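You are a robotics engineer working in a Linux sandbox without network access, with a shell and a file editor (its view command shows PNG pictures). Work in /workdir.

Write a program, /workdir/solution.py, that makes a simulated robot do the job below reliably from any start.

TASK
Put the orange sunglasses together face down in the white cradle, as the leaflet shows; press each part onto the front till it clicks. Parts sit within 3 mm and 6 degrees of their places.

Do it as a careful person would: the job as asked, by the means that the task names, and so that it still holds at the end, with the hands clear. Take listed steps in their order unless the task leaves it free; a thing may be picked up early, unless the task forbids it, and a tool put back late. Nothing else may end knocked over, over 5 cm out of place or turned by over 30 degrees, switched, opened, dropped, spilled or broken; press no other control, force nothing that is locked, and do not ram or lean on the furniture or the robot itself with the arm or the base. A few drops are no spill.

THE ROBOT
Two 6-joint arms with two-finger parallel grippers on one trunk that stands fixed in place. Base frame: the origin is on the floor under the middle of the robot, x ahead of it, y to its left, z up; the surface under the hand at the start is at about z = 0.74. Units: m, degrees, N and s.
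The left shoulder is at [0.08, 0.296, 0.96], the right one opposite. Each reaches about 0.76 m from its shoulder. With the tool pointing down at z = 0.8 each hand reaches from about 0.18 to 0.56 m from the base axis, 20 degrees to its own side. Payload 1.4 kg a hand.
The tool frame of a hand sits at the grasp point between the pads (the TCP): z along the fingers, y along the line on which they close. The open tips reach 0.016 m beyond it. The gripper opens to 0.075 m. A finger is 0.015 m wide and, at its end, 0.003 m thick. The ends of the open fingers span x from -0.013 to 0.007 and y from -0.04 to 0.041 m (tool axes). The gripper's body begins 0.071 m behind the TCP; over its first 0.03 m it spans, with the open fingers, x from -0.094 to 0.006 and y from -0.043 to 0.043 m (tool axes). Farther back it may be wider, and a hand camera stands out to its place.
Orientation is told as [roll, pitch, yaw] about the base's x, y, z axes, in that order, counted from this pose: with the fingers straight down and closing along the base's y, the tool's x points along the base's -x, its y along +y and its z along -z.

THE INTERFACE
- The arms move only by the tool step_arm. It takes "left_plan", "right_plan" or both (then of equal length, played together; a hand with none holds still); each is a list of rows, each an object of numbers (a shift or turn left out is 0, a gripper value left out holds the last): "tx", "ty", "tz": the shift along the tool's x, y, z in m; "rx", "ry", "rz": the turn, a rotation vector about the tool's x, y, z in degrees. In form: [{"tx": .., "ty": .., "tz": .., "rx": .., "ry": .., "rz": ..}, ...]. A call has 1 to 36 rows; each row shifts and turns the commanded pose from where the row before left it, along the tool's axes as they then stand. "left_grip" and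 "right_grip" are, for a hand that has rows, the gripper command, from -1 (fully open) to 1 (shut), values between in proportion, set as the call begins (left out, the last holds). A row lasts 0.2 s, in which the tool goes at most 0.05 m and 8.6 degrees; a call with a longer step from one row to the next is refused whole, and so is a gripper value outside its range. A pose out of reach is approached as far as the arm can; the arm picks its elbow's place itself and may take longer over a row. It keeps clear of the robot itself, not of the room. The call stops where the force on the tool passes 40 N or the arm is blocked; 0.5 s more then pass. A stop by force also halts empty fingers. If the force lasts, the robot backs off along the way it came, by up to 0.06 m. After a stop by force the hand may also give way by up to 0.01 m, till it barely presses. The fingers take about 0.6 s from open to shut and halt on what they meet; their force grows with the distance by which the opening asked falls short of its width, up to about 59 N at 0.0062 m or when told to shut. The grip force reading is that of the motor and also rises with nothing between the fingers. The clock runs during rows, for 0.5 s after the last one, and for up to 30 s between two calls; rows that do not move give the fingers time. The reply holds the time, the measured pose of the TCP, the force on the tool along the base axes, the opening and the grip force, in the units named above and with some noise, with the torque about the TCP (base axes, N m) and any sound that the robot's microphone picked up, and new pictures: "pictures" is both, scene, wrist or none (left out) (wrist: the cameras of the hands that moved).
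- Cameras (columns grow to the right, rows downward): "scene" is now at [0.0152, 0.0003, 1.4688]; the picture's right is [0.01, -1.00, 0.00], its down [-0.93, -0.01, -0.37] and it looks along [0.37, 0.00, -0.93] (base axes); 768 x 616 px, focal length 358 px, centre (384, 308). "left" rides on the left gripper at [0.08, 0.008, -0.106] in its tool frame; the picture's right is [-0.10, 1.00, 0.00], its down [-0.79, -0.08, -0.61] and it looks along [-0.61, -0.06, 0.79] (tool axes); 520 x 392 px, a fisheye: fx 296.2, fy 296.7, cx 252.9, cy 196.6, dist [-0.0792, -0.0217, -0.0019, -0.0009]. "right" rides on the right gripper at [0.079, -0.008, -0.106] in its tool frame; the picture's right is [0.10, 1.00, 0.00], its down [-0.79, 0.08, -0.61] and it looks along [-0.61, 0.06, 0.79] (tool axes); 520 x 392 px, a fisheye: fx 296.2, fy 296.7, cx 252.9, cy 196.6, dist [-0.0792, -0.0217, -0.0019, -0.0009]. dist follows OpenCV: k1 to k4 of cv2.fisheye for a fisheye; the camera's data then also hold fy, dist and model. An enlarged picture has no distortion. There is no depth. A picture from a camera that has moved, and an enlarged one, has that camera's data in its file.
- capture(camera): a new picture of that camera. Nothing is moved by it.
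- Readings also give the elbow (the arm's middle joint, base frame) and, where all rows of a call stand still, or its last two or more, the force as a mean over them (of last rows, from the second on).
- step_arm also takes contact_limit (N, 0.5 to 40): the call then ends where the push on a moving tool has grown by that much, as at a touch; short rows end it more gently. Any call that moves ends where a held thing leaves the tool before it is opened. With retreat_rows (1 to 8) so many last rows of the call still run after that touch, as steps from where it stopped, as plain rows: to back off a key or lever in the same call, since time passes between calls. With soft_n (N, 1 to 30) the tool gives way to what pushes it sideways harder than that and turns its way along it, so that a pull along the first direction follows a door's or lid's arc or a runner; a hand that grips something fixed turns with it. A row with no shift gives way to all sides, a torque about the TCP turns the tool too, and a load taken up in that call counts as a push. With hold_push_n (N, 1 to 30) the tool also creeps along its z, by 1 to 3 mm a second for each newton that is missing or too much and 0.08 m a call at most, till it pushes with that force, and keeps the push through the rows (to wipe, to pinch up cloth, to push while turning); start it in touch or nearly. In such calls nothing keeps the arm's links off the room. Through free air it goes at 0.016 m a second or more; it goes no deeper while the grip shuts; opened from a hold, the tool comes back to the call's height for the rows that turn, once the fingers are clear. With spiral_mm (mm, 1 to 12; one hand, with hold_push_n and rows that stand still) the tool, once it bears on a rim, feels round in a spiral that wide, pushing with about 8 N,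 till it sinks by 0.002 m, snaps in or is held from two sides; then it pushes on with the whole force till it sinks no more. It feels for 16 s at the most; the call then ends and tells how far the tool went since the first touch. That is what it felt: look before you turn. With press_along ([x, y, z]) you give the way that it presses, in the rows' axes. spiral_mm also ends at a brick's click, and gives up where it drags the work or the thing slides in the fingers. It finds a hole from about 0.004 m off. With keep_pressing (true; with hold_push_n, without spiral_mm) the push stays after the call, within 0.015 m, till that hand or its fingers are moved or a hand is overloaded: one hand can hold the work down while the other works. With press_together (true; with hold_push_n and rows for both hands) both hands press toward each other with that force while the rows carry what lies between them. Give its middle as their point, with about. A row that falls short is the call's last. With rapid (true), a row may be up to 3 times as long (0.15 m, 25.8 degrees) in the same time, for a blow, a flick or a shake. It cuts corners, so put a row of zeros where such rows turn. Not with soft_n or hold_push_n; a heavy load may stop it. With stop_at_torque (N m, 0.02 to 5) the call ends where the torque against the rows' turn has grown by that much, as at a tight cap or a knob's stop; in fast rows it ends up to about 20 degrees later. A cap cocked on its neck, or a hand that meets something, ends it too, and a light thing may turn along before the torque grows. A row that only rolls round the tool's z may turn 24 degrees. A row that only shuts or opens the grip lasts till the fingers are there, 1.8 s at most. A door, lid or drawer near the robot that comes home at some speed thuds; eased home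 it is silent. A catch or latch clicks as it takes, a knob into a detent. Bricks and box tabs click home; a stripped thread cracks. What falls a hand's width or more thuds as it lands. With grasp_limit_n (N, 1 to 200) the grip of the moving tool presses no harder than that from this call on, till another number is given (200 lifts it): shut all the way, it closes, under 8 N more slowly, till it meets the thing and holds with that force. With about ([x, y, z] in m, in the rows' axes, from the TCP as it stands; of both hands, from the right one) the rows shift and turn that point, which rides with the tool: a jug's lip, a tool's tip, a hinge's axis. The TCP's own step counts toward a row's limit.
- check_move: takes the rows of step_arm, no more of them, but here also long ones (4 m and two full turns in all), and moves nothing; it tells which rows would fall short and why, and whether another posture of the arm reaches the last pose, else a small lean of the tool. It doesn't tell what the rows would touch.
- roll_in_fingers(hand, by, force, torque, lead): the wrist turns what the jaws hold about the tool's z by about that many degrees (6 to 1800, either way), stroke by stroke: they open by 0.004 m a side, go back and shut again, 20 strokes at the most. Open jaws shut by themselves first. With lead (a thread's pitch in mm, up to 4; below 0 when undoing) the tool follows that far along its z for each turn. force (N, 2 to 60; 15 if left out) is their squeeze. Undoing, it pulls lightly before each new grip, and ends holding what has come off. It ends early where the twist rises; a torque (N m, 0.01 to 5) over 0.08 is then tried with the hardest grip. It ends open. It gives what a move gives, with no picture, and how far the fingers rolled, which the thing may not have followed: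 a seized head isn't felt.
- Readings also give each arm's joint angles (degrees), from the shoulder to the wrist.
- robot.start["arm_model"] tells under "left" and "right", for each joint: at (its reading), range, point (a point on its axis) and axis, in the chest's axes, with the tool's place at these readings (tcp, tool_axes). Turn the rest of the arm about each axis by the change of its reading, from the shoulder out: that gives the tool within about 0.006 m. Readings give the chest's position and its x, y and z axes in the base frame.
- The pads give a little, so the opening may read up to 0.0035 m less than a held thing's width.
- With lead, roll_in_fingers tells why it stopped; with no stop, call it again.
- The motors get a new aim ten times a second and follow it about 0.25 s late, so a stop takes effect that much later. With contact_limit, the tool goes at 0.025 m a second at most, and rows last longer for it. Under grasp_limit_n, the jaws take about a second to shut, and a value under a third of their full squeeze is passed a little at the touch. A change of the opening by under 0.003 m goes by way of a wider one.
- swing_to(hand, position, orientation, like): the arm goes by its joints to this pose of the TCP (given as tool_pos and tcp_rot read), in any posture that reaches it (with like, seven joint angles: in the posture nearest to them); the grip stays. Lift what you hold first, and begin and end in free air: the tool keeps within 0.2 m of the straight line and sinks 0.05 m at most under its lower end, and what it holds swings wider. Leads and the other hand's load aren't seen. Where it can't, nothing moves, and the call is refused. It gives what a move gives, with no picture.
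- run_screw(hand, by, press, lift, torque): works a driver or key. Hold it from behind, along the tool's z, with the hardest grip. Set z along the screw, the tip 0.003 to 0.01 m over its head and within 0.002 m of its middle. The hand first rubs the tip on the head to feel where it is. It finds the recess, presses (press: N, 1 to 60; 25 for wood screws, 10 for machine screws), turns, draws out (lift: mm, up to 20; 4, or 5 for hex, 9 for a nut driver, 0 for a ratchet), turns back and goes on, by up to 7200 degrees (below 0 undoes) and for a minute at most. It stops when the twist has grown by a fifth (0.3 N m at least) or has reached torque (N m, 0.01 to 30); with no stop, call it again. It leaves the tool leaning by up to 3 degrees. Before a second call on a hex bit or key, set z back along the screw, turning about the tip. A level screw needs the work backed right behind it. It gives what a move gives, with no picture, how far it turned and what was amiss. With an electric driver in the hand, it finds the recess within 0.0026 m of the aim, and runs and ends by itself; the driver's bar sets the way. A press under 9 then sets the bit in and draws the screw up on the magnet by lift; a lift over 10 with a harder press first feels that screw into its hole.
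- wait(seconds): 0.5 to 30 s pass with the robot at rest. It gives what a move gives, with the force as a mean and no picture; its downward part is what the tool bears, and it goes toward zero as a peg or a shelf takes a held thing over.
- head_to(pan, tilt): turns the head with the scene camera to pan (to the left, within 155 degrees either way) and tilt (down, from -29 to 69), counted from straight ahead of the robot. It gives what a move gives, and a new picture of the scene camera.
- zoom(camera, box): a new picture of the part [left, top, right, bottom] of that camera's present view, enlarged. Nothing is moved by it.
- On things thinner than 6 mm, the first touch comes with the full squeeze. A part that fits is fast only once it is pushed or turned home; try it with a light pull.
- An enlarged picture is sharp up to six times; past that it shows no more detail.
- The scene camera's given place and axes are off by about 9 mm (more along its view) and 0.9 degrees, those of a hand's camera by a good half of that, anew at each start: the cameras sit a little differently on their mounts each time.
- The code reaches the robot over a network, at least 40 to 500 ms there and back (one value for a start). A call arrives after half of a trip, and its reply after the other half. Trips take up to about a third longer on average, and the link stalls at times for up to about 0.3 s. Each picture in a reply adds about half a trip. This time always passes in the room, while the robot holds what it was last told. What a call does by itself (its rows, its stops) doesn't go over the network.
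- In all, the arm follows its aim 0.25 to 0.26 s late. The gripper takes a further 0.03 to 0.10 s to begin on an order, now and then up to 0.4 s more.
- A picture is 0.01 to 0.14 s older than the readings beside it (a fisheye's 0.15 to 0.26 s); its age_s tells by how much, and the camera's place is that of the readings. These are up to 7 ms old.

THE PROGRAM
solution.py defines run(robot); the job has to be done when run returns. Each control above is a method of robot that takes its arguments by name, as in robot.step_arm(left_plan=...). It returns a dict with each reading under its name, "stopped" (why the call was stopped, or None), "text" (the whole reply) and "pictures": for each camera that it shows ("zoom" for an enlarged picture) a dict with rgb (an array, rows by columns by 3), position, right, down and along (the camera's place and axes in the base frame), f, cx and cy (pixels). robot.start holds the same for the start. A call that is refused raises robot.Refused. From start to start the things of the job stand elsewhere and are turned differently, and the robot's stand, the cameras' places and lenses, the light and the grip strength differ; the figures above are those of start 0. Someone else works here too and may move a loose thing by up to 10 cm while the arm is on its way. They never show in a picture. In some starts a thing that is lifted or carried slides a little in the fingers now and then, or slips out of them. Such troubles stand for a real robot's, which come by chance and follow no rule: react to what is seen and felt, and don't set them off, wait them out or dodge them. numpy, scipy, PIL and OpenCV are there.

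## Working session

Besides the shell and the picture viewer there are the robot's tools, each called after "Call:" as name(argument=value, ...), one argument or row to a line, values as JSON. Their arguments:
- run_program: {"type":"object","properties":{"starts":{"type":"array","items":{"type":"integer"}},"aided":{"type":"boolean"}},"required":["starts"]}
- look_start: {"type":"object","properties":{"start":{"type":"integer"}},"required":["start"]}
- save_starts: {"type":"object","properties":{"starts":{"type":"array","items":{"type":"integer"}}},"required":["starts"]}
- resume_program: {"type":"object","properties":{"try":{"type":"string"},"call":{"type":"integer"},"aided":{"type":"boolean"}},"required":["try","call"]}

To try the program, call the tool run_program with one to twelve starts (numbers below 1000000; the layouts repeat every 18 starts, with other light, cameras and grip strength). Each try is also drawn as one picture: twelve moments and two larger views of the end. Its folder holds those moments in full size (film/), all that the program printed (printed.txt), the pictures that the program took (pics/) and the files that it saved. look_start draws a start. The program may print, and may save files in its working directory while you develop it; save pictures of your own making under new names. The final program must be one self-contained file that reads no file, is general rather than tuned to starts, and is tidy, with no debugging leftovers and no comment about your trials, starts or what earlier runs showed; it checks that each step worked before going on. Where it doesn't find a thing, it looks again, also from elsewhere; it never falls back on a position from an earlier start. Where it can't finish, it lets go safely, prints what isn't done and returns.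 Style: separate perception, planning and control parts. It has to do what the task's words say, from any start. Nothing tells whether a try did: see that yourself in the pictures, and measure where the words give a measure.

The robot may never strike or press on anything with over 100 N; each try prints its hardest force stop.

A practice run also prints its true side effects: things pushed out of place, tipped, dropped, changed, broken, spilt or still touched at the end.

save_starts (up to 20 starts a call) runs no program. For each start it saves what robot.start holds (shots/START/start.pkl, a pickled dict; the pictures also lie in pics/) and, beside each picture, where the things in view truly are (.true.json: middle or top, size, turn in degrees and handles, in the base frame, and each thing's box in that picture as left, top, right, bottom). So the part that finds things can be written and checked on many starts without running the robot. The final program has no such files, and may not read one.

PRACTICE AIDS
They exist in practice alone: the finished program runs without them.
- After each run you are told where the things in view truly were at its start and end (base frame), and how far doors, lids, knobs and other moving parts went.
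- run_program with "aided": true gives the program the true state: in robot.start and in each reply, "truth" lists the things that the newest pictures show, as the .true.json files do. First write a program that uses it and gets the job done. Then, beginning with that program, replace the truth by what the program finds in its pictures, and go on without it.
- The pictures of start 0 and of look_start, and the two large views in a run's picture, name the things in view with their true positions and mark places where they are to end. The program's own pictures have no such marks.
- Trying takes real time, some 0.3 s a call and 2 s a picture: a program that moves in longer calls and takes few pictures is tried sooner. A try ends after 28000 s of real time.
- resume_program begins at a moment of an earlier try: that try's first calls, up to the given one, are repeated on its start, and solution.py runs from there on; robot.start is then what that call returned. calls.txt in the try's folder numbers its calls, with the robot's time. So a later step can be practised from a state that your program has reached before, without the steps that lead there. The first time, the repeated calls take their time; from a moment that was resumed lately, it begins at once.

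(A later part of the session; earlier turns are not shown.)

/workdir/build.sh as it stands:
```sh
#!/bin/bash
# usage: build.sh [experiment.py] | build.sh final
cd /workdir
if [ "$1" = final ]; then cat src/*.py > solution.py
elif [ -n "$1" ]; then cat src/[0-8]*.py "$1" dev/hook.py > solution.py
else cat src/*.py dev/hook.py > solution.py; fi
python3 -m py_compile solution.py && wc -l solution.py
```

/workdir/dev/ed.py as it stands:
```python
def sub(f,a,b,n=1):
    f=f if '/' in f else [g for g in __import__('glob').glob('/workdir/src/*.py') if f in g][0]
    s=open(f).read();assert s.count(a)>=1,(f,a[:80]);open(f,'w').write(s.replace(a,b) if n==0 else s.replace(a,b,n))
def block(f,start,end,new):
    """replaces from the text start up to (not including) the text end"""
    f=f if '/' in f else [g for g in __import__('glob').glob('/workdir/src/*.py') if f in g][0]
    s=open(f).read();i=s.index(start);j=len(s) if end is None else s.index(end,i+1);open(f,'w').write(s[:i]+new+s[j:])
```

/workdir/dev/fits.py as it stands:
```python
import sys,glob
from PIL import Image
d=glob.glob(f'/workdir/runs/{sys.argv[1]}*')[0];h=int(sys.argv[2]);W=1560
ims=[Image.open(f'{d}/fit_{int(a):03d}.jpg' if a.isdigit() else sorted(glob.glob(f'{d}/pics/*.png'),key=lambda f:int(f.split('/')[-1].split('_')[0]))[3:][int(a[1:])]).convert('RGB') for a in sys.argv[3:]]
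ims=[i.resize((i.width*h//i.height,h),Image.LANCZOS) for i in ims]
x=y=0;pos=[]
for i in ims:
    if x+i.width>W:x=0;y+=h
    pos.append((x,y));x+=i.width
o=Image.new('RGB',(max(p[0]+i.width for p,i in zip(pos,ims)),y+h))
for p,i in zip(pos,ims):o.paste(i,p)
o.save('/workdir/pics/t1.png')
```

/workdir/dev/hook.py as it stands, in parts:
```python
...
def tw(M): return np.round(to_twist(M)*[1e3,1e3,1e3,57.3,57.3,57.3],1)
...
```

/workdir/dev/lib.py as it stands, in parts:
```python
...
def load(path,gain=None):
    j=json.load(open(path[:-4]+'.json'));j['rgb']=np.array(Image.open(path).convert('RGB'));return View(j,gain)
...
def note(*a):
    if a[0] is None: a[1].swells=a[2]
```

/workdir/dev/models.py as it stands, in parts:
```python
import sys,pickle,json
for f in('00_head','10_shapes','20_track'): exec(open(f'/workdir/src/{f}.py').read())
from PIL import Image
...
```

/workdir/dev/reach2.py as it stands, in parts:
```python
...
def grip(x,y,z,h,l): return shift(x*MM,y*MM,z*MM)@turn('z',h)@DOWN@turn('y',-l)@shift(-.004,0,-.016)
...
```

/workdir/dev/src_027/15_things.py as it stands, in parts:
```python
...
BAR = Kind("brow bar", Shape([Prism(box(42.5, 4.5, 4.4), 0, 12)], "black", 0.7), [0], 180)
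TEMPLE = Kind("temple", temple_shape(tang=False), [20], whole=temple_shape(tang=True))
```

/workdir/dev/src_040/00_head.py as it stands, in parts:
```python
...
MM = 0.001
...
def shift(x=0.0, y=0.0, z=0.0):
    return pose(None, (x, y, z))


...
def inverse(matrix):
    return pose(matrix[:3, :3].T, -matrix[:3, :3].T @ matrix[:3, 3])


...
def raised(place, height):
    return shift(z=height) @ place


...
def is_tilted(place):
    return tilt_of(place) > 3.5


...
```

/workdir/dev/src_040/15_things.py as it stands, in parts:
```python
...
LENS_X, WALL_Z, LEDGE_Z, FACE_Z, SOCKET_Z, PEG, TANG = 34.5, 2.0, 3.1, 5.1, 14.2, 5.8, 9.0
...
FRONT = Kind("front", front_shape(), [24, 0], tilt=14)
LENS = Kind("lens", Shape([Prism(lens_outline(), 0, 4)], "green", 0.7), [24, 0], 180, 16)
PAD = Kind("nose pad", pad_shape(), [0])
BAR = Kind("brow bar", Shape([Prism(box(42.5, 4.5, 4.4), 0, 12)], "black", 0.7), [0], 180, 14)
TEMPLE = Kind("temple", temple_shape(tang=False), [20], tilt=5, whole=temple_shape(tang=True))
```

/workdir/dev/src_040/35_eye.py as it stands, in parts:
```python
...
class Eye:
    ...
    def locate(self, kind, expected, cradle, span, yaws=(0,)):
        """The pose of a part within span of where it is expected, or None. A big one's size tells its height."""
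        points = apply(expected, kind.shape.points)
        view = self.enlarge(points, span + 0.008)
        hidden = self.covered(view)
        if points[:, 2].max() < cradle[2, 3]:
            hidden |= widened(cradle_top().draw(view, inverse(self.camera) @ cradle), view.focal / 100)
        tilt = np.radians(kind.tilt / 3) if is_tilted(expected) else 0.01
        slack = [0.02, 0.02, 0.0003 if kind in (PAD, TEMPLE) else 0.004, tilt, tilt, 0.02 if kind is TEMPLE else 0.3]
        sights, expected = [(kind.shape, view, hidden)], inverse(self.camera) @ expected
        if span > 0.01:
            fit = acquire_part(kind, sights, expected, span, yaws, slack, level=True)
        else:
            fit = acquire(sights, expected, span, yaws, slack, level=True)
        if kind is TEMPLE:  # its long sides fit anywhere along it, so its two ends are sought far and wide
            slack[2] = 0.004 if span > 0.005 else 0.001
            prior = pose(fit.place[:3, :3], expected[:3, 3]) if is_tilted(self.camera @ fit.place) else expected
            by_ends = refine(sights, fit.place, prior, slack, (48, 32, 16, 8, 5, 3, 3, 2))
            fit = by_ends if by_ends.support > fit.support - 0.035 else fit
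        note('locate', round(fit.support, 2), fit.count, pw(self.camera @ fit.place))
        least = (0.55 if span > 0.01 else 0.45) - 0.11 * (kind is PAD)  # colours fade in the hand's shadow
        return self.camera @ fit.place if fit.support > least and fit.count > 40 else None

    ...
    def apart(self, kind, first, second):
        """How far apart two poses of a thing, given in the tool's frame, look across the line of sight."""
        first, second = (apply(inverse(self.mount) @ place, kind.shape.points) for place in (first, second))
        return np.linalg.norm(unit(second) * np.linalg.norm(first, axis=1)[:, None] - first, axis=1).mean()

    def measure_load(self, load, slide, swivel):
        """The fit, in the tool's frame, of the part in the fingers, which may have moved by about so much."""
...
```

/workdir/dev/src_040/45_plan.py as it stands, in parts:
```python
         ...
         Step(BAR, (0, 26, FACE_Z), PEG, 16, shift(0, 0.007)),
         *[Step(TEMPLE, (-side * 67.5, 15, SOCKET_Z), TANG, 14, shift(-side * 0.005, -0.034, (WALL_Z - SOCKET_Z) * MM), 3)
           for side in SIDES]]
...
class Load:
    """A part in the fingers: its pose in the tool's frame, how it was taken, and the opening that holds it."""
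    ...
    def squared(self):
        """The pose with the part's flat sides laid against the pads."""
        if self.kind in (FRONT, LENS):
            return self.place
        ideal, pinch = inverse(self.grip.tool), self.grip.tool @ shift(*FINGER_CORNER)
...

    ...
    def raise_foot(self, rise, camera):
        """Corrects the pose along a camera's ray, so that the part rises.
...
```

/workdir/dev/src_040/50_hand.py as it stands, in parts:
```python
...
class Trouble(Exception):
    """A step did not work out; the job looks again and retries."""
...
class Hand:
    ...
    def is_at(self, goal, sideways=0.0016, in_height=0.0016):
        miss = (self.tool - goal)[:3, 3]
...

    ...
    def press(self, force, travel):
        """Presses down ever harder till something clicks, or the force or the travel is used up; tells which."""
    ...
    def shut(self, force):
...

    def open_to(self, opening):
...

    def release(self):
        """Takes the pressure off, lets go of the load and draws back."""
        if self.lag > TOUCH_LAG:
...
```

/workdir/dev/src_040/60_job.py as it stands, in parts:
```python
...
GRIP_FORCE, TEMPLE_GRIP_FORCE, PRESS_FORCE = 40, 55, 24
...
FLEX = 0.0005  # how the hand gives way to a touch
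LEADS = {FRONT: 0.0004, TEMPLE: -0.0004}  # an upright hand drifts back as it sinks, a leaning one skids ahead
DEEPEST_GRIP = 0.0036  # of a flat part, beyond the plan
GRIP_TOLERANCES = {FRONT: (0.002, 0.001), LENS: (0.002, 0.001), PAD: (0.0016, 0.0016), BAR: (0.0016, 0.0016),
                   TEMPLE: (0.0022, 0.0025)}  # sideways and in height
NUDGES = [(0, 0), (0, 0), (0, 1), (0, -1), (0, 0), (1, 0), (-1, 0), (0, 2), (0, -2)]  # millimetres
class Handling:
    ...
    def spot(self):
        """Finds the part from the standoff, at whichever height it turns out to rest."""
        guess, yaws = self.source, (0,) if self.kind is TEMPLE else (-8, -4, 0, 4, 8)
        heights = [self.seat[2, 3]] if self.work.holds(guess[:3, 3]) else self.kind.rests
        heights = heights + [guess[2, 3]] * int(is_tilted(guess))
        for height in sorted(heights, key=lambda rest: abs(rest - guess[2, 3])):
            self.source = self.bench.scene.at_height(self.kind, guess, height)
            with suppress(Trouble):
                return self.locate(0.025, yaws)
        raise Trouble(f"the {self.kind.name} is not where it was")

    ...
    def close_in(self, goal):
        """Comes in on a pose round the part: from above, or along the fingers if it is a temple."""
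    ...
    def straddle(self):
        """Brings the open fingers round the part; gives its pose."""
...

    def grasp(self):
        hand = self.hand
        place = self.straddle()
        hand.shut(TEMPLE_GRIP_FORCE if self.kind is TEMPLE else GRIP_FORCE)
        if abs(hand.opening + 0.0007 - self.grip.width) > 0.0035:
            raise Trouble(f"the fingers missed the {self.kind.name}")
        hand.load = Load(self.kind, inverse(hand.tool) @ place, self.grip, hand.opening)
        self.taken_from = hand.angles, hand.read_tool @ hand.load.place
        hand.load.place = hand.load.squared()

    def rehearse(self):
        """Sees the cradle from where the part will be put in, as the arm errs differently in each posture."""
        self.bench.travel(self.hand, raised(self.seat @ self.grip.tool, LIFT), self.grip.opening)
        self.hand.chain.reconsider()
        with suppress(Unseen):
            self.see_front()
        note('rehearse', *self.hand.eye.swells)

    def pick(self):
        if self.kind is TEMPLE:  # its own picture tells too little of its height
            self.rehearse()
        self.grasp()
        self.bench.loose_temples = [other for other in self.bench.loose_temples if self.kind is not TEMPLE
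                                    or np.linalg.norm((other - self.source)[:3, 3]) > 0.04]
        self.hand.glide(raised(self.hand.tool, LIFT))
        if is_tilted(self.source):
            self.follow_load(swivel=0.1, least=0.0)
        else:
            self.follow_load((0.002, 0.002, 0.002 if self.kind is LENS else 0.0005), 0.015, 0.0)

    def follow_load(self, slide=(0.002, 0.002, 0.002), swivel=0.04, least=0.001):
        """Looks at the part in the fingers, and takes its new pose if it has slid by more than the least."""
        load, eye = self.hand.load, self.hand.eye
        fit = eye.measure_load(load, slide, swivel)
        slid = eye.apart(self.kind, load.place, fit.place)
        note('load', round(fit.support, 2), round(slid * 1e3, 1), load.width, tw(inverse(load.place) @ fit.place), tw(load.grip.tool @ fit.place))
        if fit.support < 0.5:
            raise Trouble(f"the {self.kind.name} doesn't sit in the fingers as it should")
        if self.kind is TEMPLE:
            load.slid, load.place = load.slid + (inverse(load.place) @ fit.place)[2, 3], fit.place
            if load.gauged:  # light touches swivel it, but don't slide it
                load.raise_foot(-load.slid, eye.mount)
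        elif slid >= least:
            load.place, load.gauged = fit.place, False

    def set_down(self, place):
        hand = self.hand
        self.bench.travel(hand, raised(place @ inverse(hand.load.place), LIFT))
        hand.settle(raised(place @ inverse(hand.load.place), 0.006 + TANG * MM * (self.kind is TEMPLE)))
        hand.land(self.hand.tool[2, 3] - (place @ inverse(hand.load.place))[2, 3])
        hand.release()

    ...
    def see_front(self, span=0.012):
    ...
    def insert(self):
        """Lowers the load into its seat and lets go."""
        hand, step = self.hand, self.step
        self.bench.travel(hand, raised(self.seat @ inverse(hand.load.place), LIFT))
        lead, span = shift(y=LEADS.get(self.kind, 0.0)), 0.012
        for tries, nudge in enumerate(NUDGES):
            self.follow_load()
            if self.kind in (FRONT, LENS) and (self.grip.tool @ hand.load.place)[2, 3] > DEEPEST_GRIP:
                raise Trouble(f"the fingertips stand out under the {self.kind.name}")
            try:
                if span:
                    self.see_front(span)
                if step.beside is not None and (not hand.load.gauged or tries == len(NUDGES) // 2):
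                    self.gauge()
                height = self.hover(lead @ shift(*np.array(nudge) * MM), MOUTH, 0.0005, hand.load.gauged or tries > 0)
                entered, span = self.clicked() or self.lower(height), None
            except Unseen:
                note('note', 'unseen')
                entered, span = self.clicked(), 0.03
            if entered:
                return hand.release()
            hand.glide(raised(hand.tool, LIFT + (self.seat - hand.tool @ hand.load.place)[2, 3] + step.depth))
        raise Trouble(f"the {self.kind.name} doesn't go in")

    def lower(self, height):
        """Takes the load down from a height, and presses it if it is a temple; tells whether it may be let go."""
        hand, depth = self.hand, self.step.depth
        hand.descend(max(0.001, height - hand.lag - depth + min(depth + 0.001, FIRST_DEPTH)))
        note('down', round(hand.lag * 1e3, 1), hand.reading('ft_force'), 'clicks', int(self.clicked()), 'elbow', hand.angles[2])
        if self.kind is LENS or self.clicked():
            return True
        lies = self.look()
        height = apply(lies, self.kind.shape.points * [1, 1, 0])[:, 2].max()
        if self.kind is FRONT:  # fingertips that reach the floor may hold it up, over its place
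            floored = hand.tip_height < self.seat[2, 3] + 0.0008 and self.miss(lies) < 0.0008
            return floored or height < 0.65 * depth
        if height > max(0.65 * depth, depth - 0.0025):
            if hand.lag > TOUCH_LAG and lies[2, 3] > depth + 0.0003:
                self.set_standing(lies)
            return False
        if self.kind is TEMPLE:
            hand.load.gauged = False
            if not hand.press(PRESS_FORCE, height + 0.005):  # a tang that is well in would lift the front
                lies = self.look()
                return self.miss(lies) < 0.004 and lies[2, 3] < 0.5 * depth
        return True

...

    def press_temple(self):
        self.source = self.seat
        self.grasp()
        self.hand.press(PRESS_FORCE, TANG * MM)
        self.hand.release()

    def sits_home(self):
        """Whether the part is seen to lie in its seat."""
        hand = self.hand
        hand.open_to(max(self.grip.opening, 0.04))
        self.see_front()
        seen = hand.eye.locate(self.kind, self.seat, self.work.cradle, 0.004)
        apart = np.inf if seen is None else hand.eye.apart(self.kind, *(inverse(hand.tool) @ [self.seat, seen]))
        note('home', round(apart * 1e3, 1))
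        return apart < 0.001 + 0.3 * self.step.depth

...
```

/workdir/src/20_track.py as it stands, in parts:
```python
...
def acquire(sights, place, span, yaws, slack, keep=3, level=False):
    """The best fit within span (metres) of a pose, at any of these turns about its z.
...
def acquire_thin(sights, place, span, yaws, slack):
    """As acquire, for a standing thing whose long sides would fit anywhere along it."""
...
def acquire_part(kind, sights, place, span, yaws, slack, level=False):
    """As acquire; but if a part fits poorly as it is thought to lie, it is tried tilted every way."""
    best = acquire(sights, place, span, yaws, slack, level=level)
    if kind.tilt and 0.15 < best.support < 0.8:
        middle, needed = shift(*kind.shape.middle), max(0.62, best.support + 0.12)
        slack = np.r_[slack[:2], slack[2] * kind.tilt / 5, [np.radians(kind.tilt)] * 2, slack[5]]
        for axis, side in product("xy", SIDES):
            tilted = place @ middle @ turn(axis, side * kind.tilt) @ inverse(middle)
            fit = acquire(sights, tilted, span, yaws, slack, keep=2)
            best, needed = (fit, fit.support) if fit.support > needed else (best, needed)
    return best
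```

```bash
cd /workdir; python3 - <<'E'
exec(open('/workdir/dev/ed.py').read())
sub('20_track','''    """As acquire; but if a part fits poorly as it is thought to lie, it is tried tilted every way."""
    best = acquire(sights, place, span, yaws, slack, level=level)
    if kind.tilt and 0.15 < best.support < 0.8:''','''    """As acquire; but if a wide search finds only a poor fit, the part is tried tilted every way."""
    if kind is TEMPLE:
        return acquire_thin(sights, place, span, yaws, slack)
    best = acquire(sights, place, span, yaws, slack, level=level)
    if kind.tilt and span > 0.01 and 0.15 < best.support < 0.8:''')
sub('15_things','[20], tilt=5, whole','[20], whole')
block('35_eye','        tilt = np.radians(kind.tilt / 3)',"        note('locate'",'''        if kind is TEMPLE:
            slack = (0.02, 0.02, 0.004 if span > 0.005 else 0.001, 0.01, 0.02, 0.05 if span > 0.01 else 0.02)
        else:
            tilt = max(0.01, np.radians(kind.tilt / 3) * is_tilted(expected))
            slack = (0.02, 0.02, 0.0003 if kind is PAD else 0.004, tilt, tilt, 0.3)
        fit = acquire_part(kind, [(kind.shape, view, hidden)], inverse(self.camera) @ expected, span, yaws, slack, True)
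''')
sub('60_job','(0,) if self.kind is TEMPLE else (-8, -4, 0, 4, 8)','range(-20, 21, 5) if self.kind is TEMPLE else range(-8, 9, 4)')
sub('45_plan','(-side * 67.5, 15, SOCKET_Z)','(-side * 66.8, 15.2, SOCKET_Z)')
sub('60_job','''LEADS = {FRONT: 0.0004, TEMPLE: -0.0004}  # an upright hand drifts back as it sinks, a leaning one skids ahead
''','''LEAD = 0.0004  # the front is aimed so far ahead, as it drifts back while it sinks
''')
sub('60_job','shift(y=LEADS.get(self.kind, 0.0))','shift(y=LEAD * (self.kind is FRONT))')
sub('60_job','if height > max(0.65 * depth, depth - 0.0025):','if height > 0.67 * depth:')
block('60_job','    def grasp(self):','    def rehearse','''    def grasp(self, place):
        hand = self.hand
        hand.shut(TEMPLE_GRIP_FORCE if self.kind is TEMPLE else GRIP_FORCE)
        if abs(hand.opening + 0.0007 - self.grip.width) > 0.0035:
            raise Trouble(f"the fingers missed the {self.kind.name}")
        hand.load = Load(self.kind, inverse(hand.tool) @ place, self.grip, hand.opening)
        self.taken_from = hand.angles, hand.read_tool @ hand.load.place
        hand.load.place = hand.load.squared()

''')
sub('60_job','''            self.rehearse()
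        self.grasp()''','''            self.rehearse()
        self.grasp(self.straddle())''')
block('60_job','    def press_temple(self):','    def sits_home','''    def press_temple(self):
        """Grips a temple that stands in its socket anew, and presses it."""
        hand = self.hand
        hand.open_to(self.grip.opening)
        for _ in range(3):
            self.see_front()
            place = raised(self.seat, 0.003)
            if not hand.is_at(place @ self.grip.tool, *GRIP_TOLERANCES[TEMPLE]):
                self.close_in(place @ self.grip.tool)
        self.grasp(place)
        hand.press(PRESS_FORCE, TANG * MM)
        hand.release()

''')
E
./build.sh; sed -n '/nose pad left lean 10/,/nose pad left lean 0/p' runs/040_start84/log.txt | cut -c1-200; python3 dev/fits.py 040_start84 380 127 130 132 133 134 136 140 141 142 147 148 150 && echo ok
```

```text
2250 solution.py
[155 f126 p69] == nose pad left lean 10 heading 0 cost 35 (290.4,-92.0,740.0 yaw -90.0 tilt 0.0)
[157 f127 p70] locate 0.79 161 (203.7,-16.9,740.0 yaw 178.2 tilt 0.1)
[157 f127 p70] seen [  2.3  -0.6 -46.6   0.4   0.3   0.7]
[160 f128 p71] locate 0.83 166 (204.5,-16.7,739.9 yaw 178.4 tilt 0.2)
[160 f128 p71] seen [ -2.6  -2.9 -13.5   0.1   0.1   0.1]
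[162 f128 p71] land 2.5 [-0.3, 0.6, 7.9]
[162 f128 p71] sounded 1.5
[163 f129 p72] locate 0.69 135 (204.9,-14.9,741.4 yaw 178.4 tilt 0.1)
[163 f129 p72] seen [-1.1  0.2  3.3  0.1 -0.4 -0.1]
[165 f130 p73] locate 0.75 147 (204.5,-15.6,741.3 yaw 178.3 tilt 0.1)
[165 f130 p73] seen [ 2.2  0.4 -0.5 -0.   0.1 -0.2]
[167 f131 p74] locate 0.82 162 (204.8,-15.6,741.2 yaw 178.4 tilt 0.1)
[167 f131 p74] seen [ 0.5 -0.  -0.7  0.2  0.1  0.2]
[170 f134 p75] load 0.44 1.2 0.0122 [-0.8  1.1 -0.  -0.  -0.1 -0.1] [-0.7  1.5 -0.4  0.  -0.1 -0.1]
[170 f134 p75] TROUBLE the nose pad doesn't sit in the fingers as it should
[175 f134 p75] land 2.8 [0.6, 0.9, 6.5]
[181 f135 p77] found ['(202.6,-13.0,740.0 yaw 178.7 tilt 0.0)']
[181 f135 p77] == nose pad right lean 0 heading 180 cost 45 (232.0,57.6,740.0 yaw 180.0 tilt 0.0)
[183 f136 p78] locate 0.73 168 (205.3,-15.9,740.0 yaw 179.0 tilt 0.1)
[183 f136 p78] seen [ -0.6   0.6 -48.1   0.8  -0.1  -0.4]
[186 f137 p79] locate 0.71 163 (205.6,-16.1,740.0 yaw 179.0 tilt 0.2)
[186 f137 p79] seen [ -0.8   3.4 -15.   -0.3   0.4  -0. ]
[188 f137 p79] land 2.2 [-1.1, -0.4, 7.1]
[188 f137 p79] sounded 1.2
[189 f138 p80] locate 0.54 123 (205.9,-17.1,741.2 yaw 178.8 tilt 0.1)
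[189 f138 p80] seen [-1.6 -0.5  2.8  0.3 -0.  -0.2]
[191 f139 p81] locate 0.56 128 (205.6,-16.7,741.2 yaw 178.6 tilt 0.0)
[191 f139 p81] seen [ 1.  -0.   0.3 -0.   0.1 -0.3]
[194 f142 p82] load 0.36 2.8 0.0122 [-2.5 -1.   0.2  0.  -0.  -1.2] [-2.9 -3.3  1.8  0.1 -0.  -1.2]
[194 f142 p82] TROUBLE the nose pad doesn't sit in the fingers as it should
[200 f142 p82] land 2.6 [-0.5, -0.7, 9.1]
[206 f143 p84] found ['(200.5,-20.1,740.0 yaw 174.7 tilt 0.0)']
[206 f143 p84] == nose pad left lean 20 heading 0 cost 67 (463.2,61.6,740.0 yaw -30.0 tilt 0.0)
[208 f144 p85] locate 0.77 151 (203.2,-15.1,740.0 yaw 175.3 tilt 0.2)
[208 f144 p85] seen [  1.2  -2.5 -41.9   0.2   1.    0.8]
[212 f145 p86] locate 0.82 159 (203.0,-14.9,739.9 yaw 175.1 tilt 0.1)
[212 f145 p86] seen [ -5.3  -3.7 -14.6  -0.1  -0.3  -0.3]
[214 f145 p86] land 2.4 [0.4, 0.1, 8.4]
[214 f145 p86] sounded 1.4
[215 f146 p87] locate 0.69 132 (203.4,-12.8,741.3 yaw 175.2 tilt 0.1)
[215 f146 p87] seen [-1.8  0.5  3.8  0.1 -0.1  0.1]
[217 f147 p88] locate 0.76 142 (203.4,-13.3,741.2 yaw 175.2 tilt 0.2)
[217 f147 p88] seen [ 0.8 -0.2 -1.6 -0.   0.3 -0.2]
[220 f150 p89] load 0.91 1.3 0.0131 [-0.6  3.6 -2.3  0.4 -0.5  1.2] [-0.3  3.9 -3.3  0.5 -0.5  1.3]
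[225 f150 p89] land 1.2 [-0.2, 0.4, 0.2]
[226 f150 p89] land 1.9 [-2.5, 1.5, 5.4]
[227 f150 p89] land 3.7 [-2.1, 0.3, 9.0]
[230 f150 p89] == nose pad left lean 0 heading 0 cost 0 False
ok
```

View /workdir/pics/t1.png

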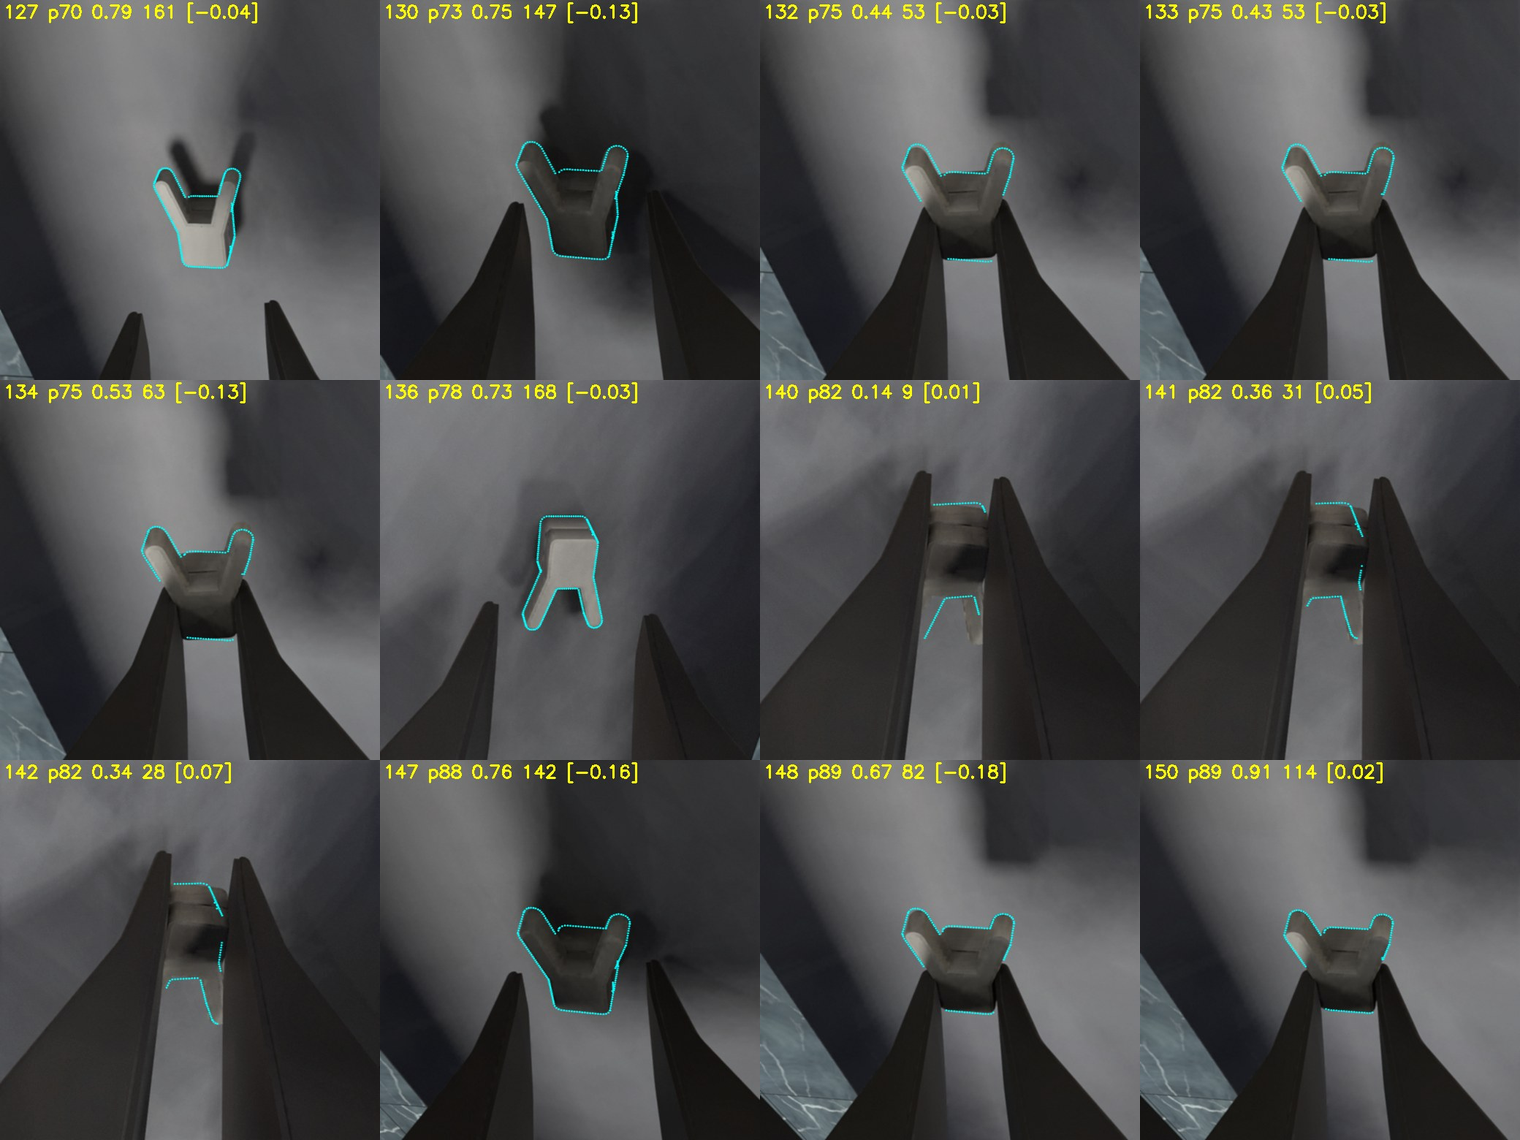

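```bash
cd /workdir; grep -H "slipped" runs/*/log.txt runs/*/printed.txt 2>/dev/null | cut -c1-160; ls runs | wc -l; for r in runs/0[2-4]*; do [ -f $r/log.txt ] && echo -n "$(basename $r):$(grep -c '==' $r/log.txt) "; done
```

```text
runs/023_start9/log.txt:[39 f18 p20] TROUBLE the front slipped out of the fingers
runs/024_start22/log.txt:[101 f69 p50] TROUBLE the lens slipped out of the fingers
runs/024_start22/log.txt:[119 f74 p56] TROUBLE the lens slipped out of the fingers
runs/025_start25/log.txt:[467 f372 p210] TROUBLE the brow bar slipped out of the fingers
runs/027_start45/log.txt:[162 f101 p70] TROUBLE the lens slipped out of the fingers
runs/027_start45/log.txt:[180 f107 p77] TROUBLE the lens slipped out of the fingers
runs/027_start45/log.txt:Stopped, as the lens slipped out of the fingers. Not fitted: left lens, nose pad, brow bar, left temple, right temple.
runs/029_start31/log.txt:[130 f90 p57] TROUBLE the lens slipped out of the fingers
runs/029_start32/log.txt:[43 f19 p21] TROUBLE the front slipped out of the fingers
runs/035_start64/log.txt:[44 f24 p22] TROUBLE the front slipped out of the fingers
runs/035_start64/log.txt:[191 f145 p82] TROUBLE the nose pad slipped out of the fingers
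runs/035_start70/log.txt:[45 f20 p22] TROUBLE the front slipped out of the fingers
runs/035_start70/log.txt:[61 f25 p28] TROUBLE the front slipped out of the fingers
97
020_start0:1 020_start1:1 020_start3:1 021_start0:10 021_start1:7 022_start1:0 023_start1:10 023_start9:9 024_start20:6 024_start21:8 024_start22:6 024_start23:7 025_start24:11 025_start25:10 025_start26:7 025_start38:7 025_start40:8 025_start41:14 026_start27:13 026_start28:7 026_start58:0 027_start45:7 027_start58:10 028_start58:5 028_start7:5 029_start29:9 029_start30:7 029_start31:14 029_start32:1 029_start33:7 029_start34:3 030_start31:8 030_start32:8 030_start34:9 031_start35:9 031_start36:8 031_start37:11 031_start39:8 031_start43:7 031_start52:8 035_start55:7 035_start56:7 035_start59:8 035_start60:11 035_start62:7 035_start63:9 035_start64:5 035_start70:10 036_start73:11 036_start76:8 036_start82:7 036_start83:19 036_start84:0 036_start85:0 036_start86:8 036_start87:0 040_start1005:8 040_start1057:8 040_start83:9 040_start84:10 040_start87:7 
```

```bash
cd /workdir; python3 - <<'E'
exec(open('/workdir/dev/ed.py').read())
block('60_job','''        if is_tilted(self.source):
            self.follow_load(swivel=0.1''','    def set_down','''        if is_tilted(self.source):
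            self.follow_load(swivel=0.1, least=0.0)
        else:
            self.follow_load((0.002, 0.002, 0.002 if self.kind is LENS else 0.0005), 0.015, 0.0)

    def follow_load(self, slide=(0.002, 0.002, 0.002), swivel=0.04, least=0.001):
        """Takes the part's new pose in the fingers if it has slid by more than the least; tells if it is seen."""
        load, eye = self.hand.load, self.hand.eye
        fit = eye.measure_load(load, slide, swivel)
        slid = eye.apart(self.kind, load.place, fit.place)
        note('load', round(fit.support, 2), round(slid * 1e3, 1), load.width, tw(inverse(load.place) @ fit.place), tw(load.grip.tool @ fit.place))
        if fit.support < 0.5:
            return False
        if self.kind is TEMPLE:
            load.slid, load.place = load.slid + (inverse(load.place) @ fit.place)[2, 3], fit.place
            if load.gauged:  # light touches swivel it, but don't slide it
                load.raise_foot(-load.slid, eye.mount)
        elif slid >= least:
            load.place, load.gauged = fit.place, False
        return True

''')
sub('60_job','''        for tries, nudge in enumerate(NUDGES):
            self.follow_load()
''','''        for tries, nudge in enumerate(NUDGES * (3 if self.kind is TEMPLE else 1)):  # a temple can't well be put back
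            if not self.follow_load() and self.kind is not TEMPLE:
                raise Trouble(f"the {self.kind.name} doesn't sit in the fingers as it should")
''')
sub('60_job','tries == len(NUDGES) // 2','tries % 5 == 4')
E
./build.sh; cp -r src dev/src_041
```

```text
2252 solution.py
```

Call:
run_program(
  starts=[2011,2012,2013,2014,2015,2016],
)

```text
start 2011: the program ran to its end; ended at 730 s after 340 calls; force stops 0; side effects: none; picture: runs/041_start2011/film.png
truly, at the start (base frame, m): frame front middle [0.519, 0.207, 0.771], turned -80.0 degrees; sun lens middle [0.361, 0.191, 0.766], turned -127.0 degrees; sun lens middle [0.306, 0.119, 0.766], turned -127.0 degrees; nose pad middle [0.345, -0.06, 0.746], turned -49.0 degrees; brow bar middle [0.661, -0.301, 0.746], turned 27.0 degrees; temple arm middle [0.492, -0.185, 0.82], turned -100.0 degrees; temple arm middle [0.481, -0.244, 0.82], turned -100.0 degrees; lens holder middle [0.334, 0.155, 0.752], turned -127.0 degrees; frame rest middle [0.516, 0.207, 0.752], turned -80.0 degrees
truly, at the end (base frame, m): frame front middle [0.461, 0.001, 0.769], turned -90.0 degrees; sun lens middle [0.458, -0.034, 0.767], turned 91.0 degrees; sun lens middle [0.458, 0.035, 0.767], turned 89.0 degrees; nose pad middle [0.463, 0.001, 0.773], turned -90.0 degrees; brow bar middle [0.484, 0.001, 0.773], turned 90.0 degrees; temple arm middle [0.464, 0.068, 0.836], turned -90.0 degrees; temple arm middle [0.464, -0.067, 0.836], turned -90.0 degrees; temple bar middle [0.485, 0.73, 0.748], turned -90.0 degrees; lens holder middle [0.334, 0.155, 0.752], turned -127.0 degrees; temple holder middle [0.495, -0.216, 0.75], turned -100.0 degrees; temple bar middle [0.539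, 0.73, 0.748], turned -90.0 degrees

start 2012: the program ran to its end; ended at 760 s after 351 calls; force stops 0; side effects: none; picture: runs/041_start2012/film.png
truly, at the start (base frame, m): frame front middle [0.463, 0.416, 0.771], turned -102.0 degrees; sun lens middle [0.277, 0.355, 0.766], turned -56.0 degrees; sun lens middle [0.327, 0.28, 0.766], turned -56.0 degrees; nose pad middle [0.254, 0.066, 0.746], turned -107.0 degrees; brow bar middle [0.3, -0.073, 0.746], turned 141.0 degrees; temple arm middle [0.445, -0.052, 0.82], turned -99.0 degrees; temple arm middle [0.436, -0.112, 0.82], turned -99.0 degrees; lens holder middle [0.302, 0.318, 0.752], turned -56.0 degrees; frame rest middle [0.46, 0.417, 0.752], turned -102.0 degrees; temple holder middle [0.45, -0.083, 0.75], turned -99.0 degrees; leaflet middle [0.698, 0.152, 0.873], turned -80.0 degrees
truly, at the end (base frame, m): frame front middle [0.41, 0.151, 0.769], turned -90.0 degrees; sun lens middle [0.407, 0.116, 0.767], turned 91.0 degrees; sun lens middle [0.407, 0.185, 0.767], turned 90.0 degrees; nose pad middle [0.412, 0.151, 0.773], turned -90.0 degrees; brow bar middle [0.433, 0.151, 0.773], turned -90.0 degrees; temple arm middle [0.413, 0.218, 0.836], turned -89.0 degrees; temple arm middle [0.414, 0.083, 0.836], turned -90.0 degrees; lens holder middle [0.302, 0.318, 0.752], turned -56.0 degrees; frame rest middle [0.46, 0.417, 0.752], turned -102.0 degrees

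start 2013: the program ran to its end; ended at 658 s after 319 calls; force stops 0; side effects: none; picture: runs/041_start2013/film.png
truly, at the start (base frame, m): frame front middle [0.537, 0.211, 0.771], turned -93.0 degrees; sun lens middle [0.391, 0.308, 0.766], turned -114.0 degrees; sun lens middle [0.354, 0.225, 0.766], turned -114.0 degrees; nose pad middle [0.323, 0.124, 0.746], turned 19.0 degrees; brow bar middle [0.295, -0.02, 0.746], turned -145.0 degrees; temple arm middle [0.499, -0.115, 0.82], turned -72.0 degrees; temple arm middle [0.517, -0.172, 0.82], turned -72.0 degrees; lens holder middle [0.373, 0.267, 0.752], turned -114.0 degrees; frame rest middle [0.534, 0.212, 0.752], turned -93.0 degrees; leaflet middle [0.713, 0.04, 0.873], turned -91.0 degrees; temple holder middle [0.516, -0.14, 0.75], turned -72.0 degrees
truly, at the end (base frame, m): frame front middle [0.411, 0.051, 0.769], turned -90.0 degrees; sun lens middle [0.408, 0.016, 0.767], turned 91.0 degrees; sun lens middle [0.407, 0.085, 0.767], turned -90.0 degrees; nose pad middle [0.413, 0.051, 0.773], turned -89.0 degrees; brow bar middle [0.434, 0.051, 0.773], turned 90.0 degrees; temple arm middle [0.413, 0.118, 0.836], turned -90.0 degrees; temple arm middle [0.414, -0.017, 0.836], turned -90.0 degrees; lens holder middle [0.373, 0.267, 0.752], turned -114.0 degrees

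start 2014: the program ran to its end; ended at 711 s after 351 calls; force stops 0; side effects: none; picture: runs/041_start2014/film.png
truly, at the start (base frame, m): frame front middle [0.507, 0.356, 0.771], turned -59.0 degrees; sun lens middle [0.325, 0.368, 0.766], turned -111.0 degrees; sun lens middle [0.292, 0.284, 0.766], turned -111.0 degrees; nose pad middle [0.473, 0.143, 0.746], turned 61.0 degrees; brow bar middle [0.302, 0.058, 0.746], turned -105.0 degrees; temple arm middle [0.34, -0.064, 0.82], turned -53.0 degrees; temple arm middle [0.376, -0.112, 0.82], turned -53.0 degrees; lens holder middle [0.308, 0.326, 0.752], turned -111.0 degrees; frame rest middle [0.505, 0.354, 0.752], turned -59.0 degrees; temple holder middle [0.365, -0.083, 0.75], turned -53.0 degrees
truly, at the end (base frame, m): frame front middle [0.41, 0.101, 0.769], turned -90.0 degrees; sun lens middle [0.407, 0.066, 0.767], turned 91.0 degrees; sun lens middle [0.407, 0.135, 0.767], turned -91.0 degrees; nose pad middle [0.412, 0.101, 0.773], turned -90.0 degrees; brow bar middle [0.433, 0.101, 0.773], turned -90.0 degrees; temple arm middle [0.413, 0.168, 0.836], turned -89.0 degrees; temple arm middle [0.414, 0.033, 0.836], turned -90.0 degrees; lens holder middle [0.308, 0.326, 0.752], turned -111.0 degrees; frame rest middle [0.505, 0.354, 0.752], turned -59.0 degrees; head block middle [0.367, 0.85, 0.766], turned -90.0 degrees

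start 2015: the program ran to its end; ended at 789 s after 360 calls; force stops 0; side effects: none; picture: runs/041_start2015/film.png
truly, at the start (base frame, m): frame front middle [0.406, 0.312, 0.771], turned -98.0 degrees; sun lens middle [0.246, 0.35, 0.766], turned -64.0 degrees; sun lens middle [0.285, 0.268, 0.766], turned -64.0 degrees; nose pad middle [0.276, -0.032, 0.746], turned 0.0 degrees; brow bar middle [0.208, -0.241, 0.746], turned -147.0 degrees; temple arm middle [0.41, -0.127, 0.82], turned -117.0 degrees; temple arm middle [0.383, -0.18, 0.82], turned -117.0 degrees; frame rest middle [0.403, 0.313, 0.752], turned -98.0 degrees; lens holder middle [0.266, 0.309, 0.752], turned -64.0 degrees; leaflet middle [0.651, 0.031, 0.873], turned -102.0 degrees; temple holder middle [0.404, -0.158, 0.75], turned -117.0 degrees
truly, at the end (base frame, m): frame front middle [0.361, 0.1, 0.769], turned -90.0 degrees; sun lens middle [0.358, 0.065, 0.767], turned -90.0 degrees; sun lens middle [0.358, 0.134, 0.767], turned -89.0 degrees; nose pad middle [0.363, 0.1, 0.773], turned -90.0 degrees; brow bar middle [0.384, 0.1, 0.773], turned 90.0 degrees; temple arm middle [0.364, 0.167, 0.836], turned -90.0 degrees; temple arm middle [0.364, 0.032, 0.836], turned -90.0 degrees; lens holder middle [0.266, 0.309, 0.752], turned -64.0 degrees; frame rest middle [0.403, 0.313, 0.752], turned -99.0 degrees; temple holder middle [0.404, -0.158, 0.75], turned -117.0 degrees

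start 2016: the program ran to its end; ended at 694 s after 340 calls; force stops 0; side effects: none; picture: runs/041_start2016/film.png
truly, at the start (base frame, m): frame front middle [0.533, 0.283, 0.771], turned -83.0 degrees; sun lens middle [0.328, 0.321, 0.766], turned -62.0 degrees; sun lens middle [0.371, 0.242, 0.766], turned -62.0 degrees; nose pad middle [0.365, -0.057, 0.746], turned 61.0 degrees; brow bar middle [0.561, 0.12, 0.746], turned 107.0 degrees; temple arm middle [0.478, -0.18, 0.82], turned -94.0 degrees; temple arm middle [0.474, -0.24, 0.82], turned -94.0 degrees; lens holder middle [0.349, 0.281, 0.752], turned -62.0 degrees; frame rest middle [0.53, 0.283, 0.752], turned -83.0 degrees; temple holder middle [0.485, -0.21, 0.75], turned -94.0 degrees; leaflet middle [0.752, -0.045, 0.873], turned -89.0 degrees
truly, at the end (base frame, m): frame front middle [0.46, 0.051, 0.769], turned -90.0 degrees; sun lens middle [0.457, 0.016, 0.767], turned -90.0 degrees; sun lens middle [0.458, 0.085, 0.767], turned -91.0 degrees; nose pad middle [0.463, 0.051, 0.773], turned -90.0 degrees; brow bar middle [0.484, 0.05, 0.773], turned 89.0 degrees; temple arm middle [0.464, 0.118, 0.836], turned -90.0 degrees; temple arm middle [0.463, -0.017, 0.836], turned -90.0 degrees; lens holder middle [0.349, 0.281, 0.752], turned -62.0 degrees; temple holder middle [0.485, -0.21, 0.75], turned -94.0 degrees; frame rest middle [0.53, 0.283, 0.752], turned -83.0 degrees; temple bar middle [0.485, 0.78, 0.748], turned -90.0 degrees
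```

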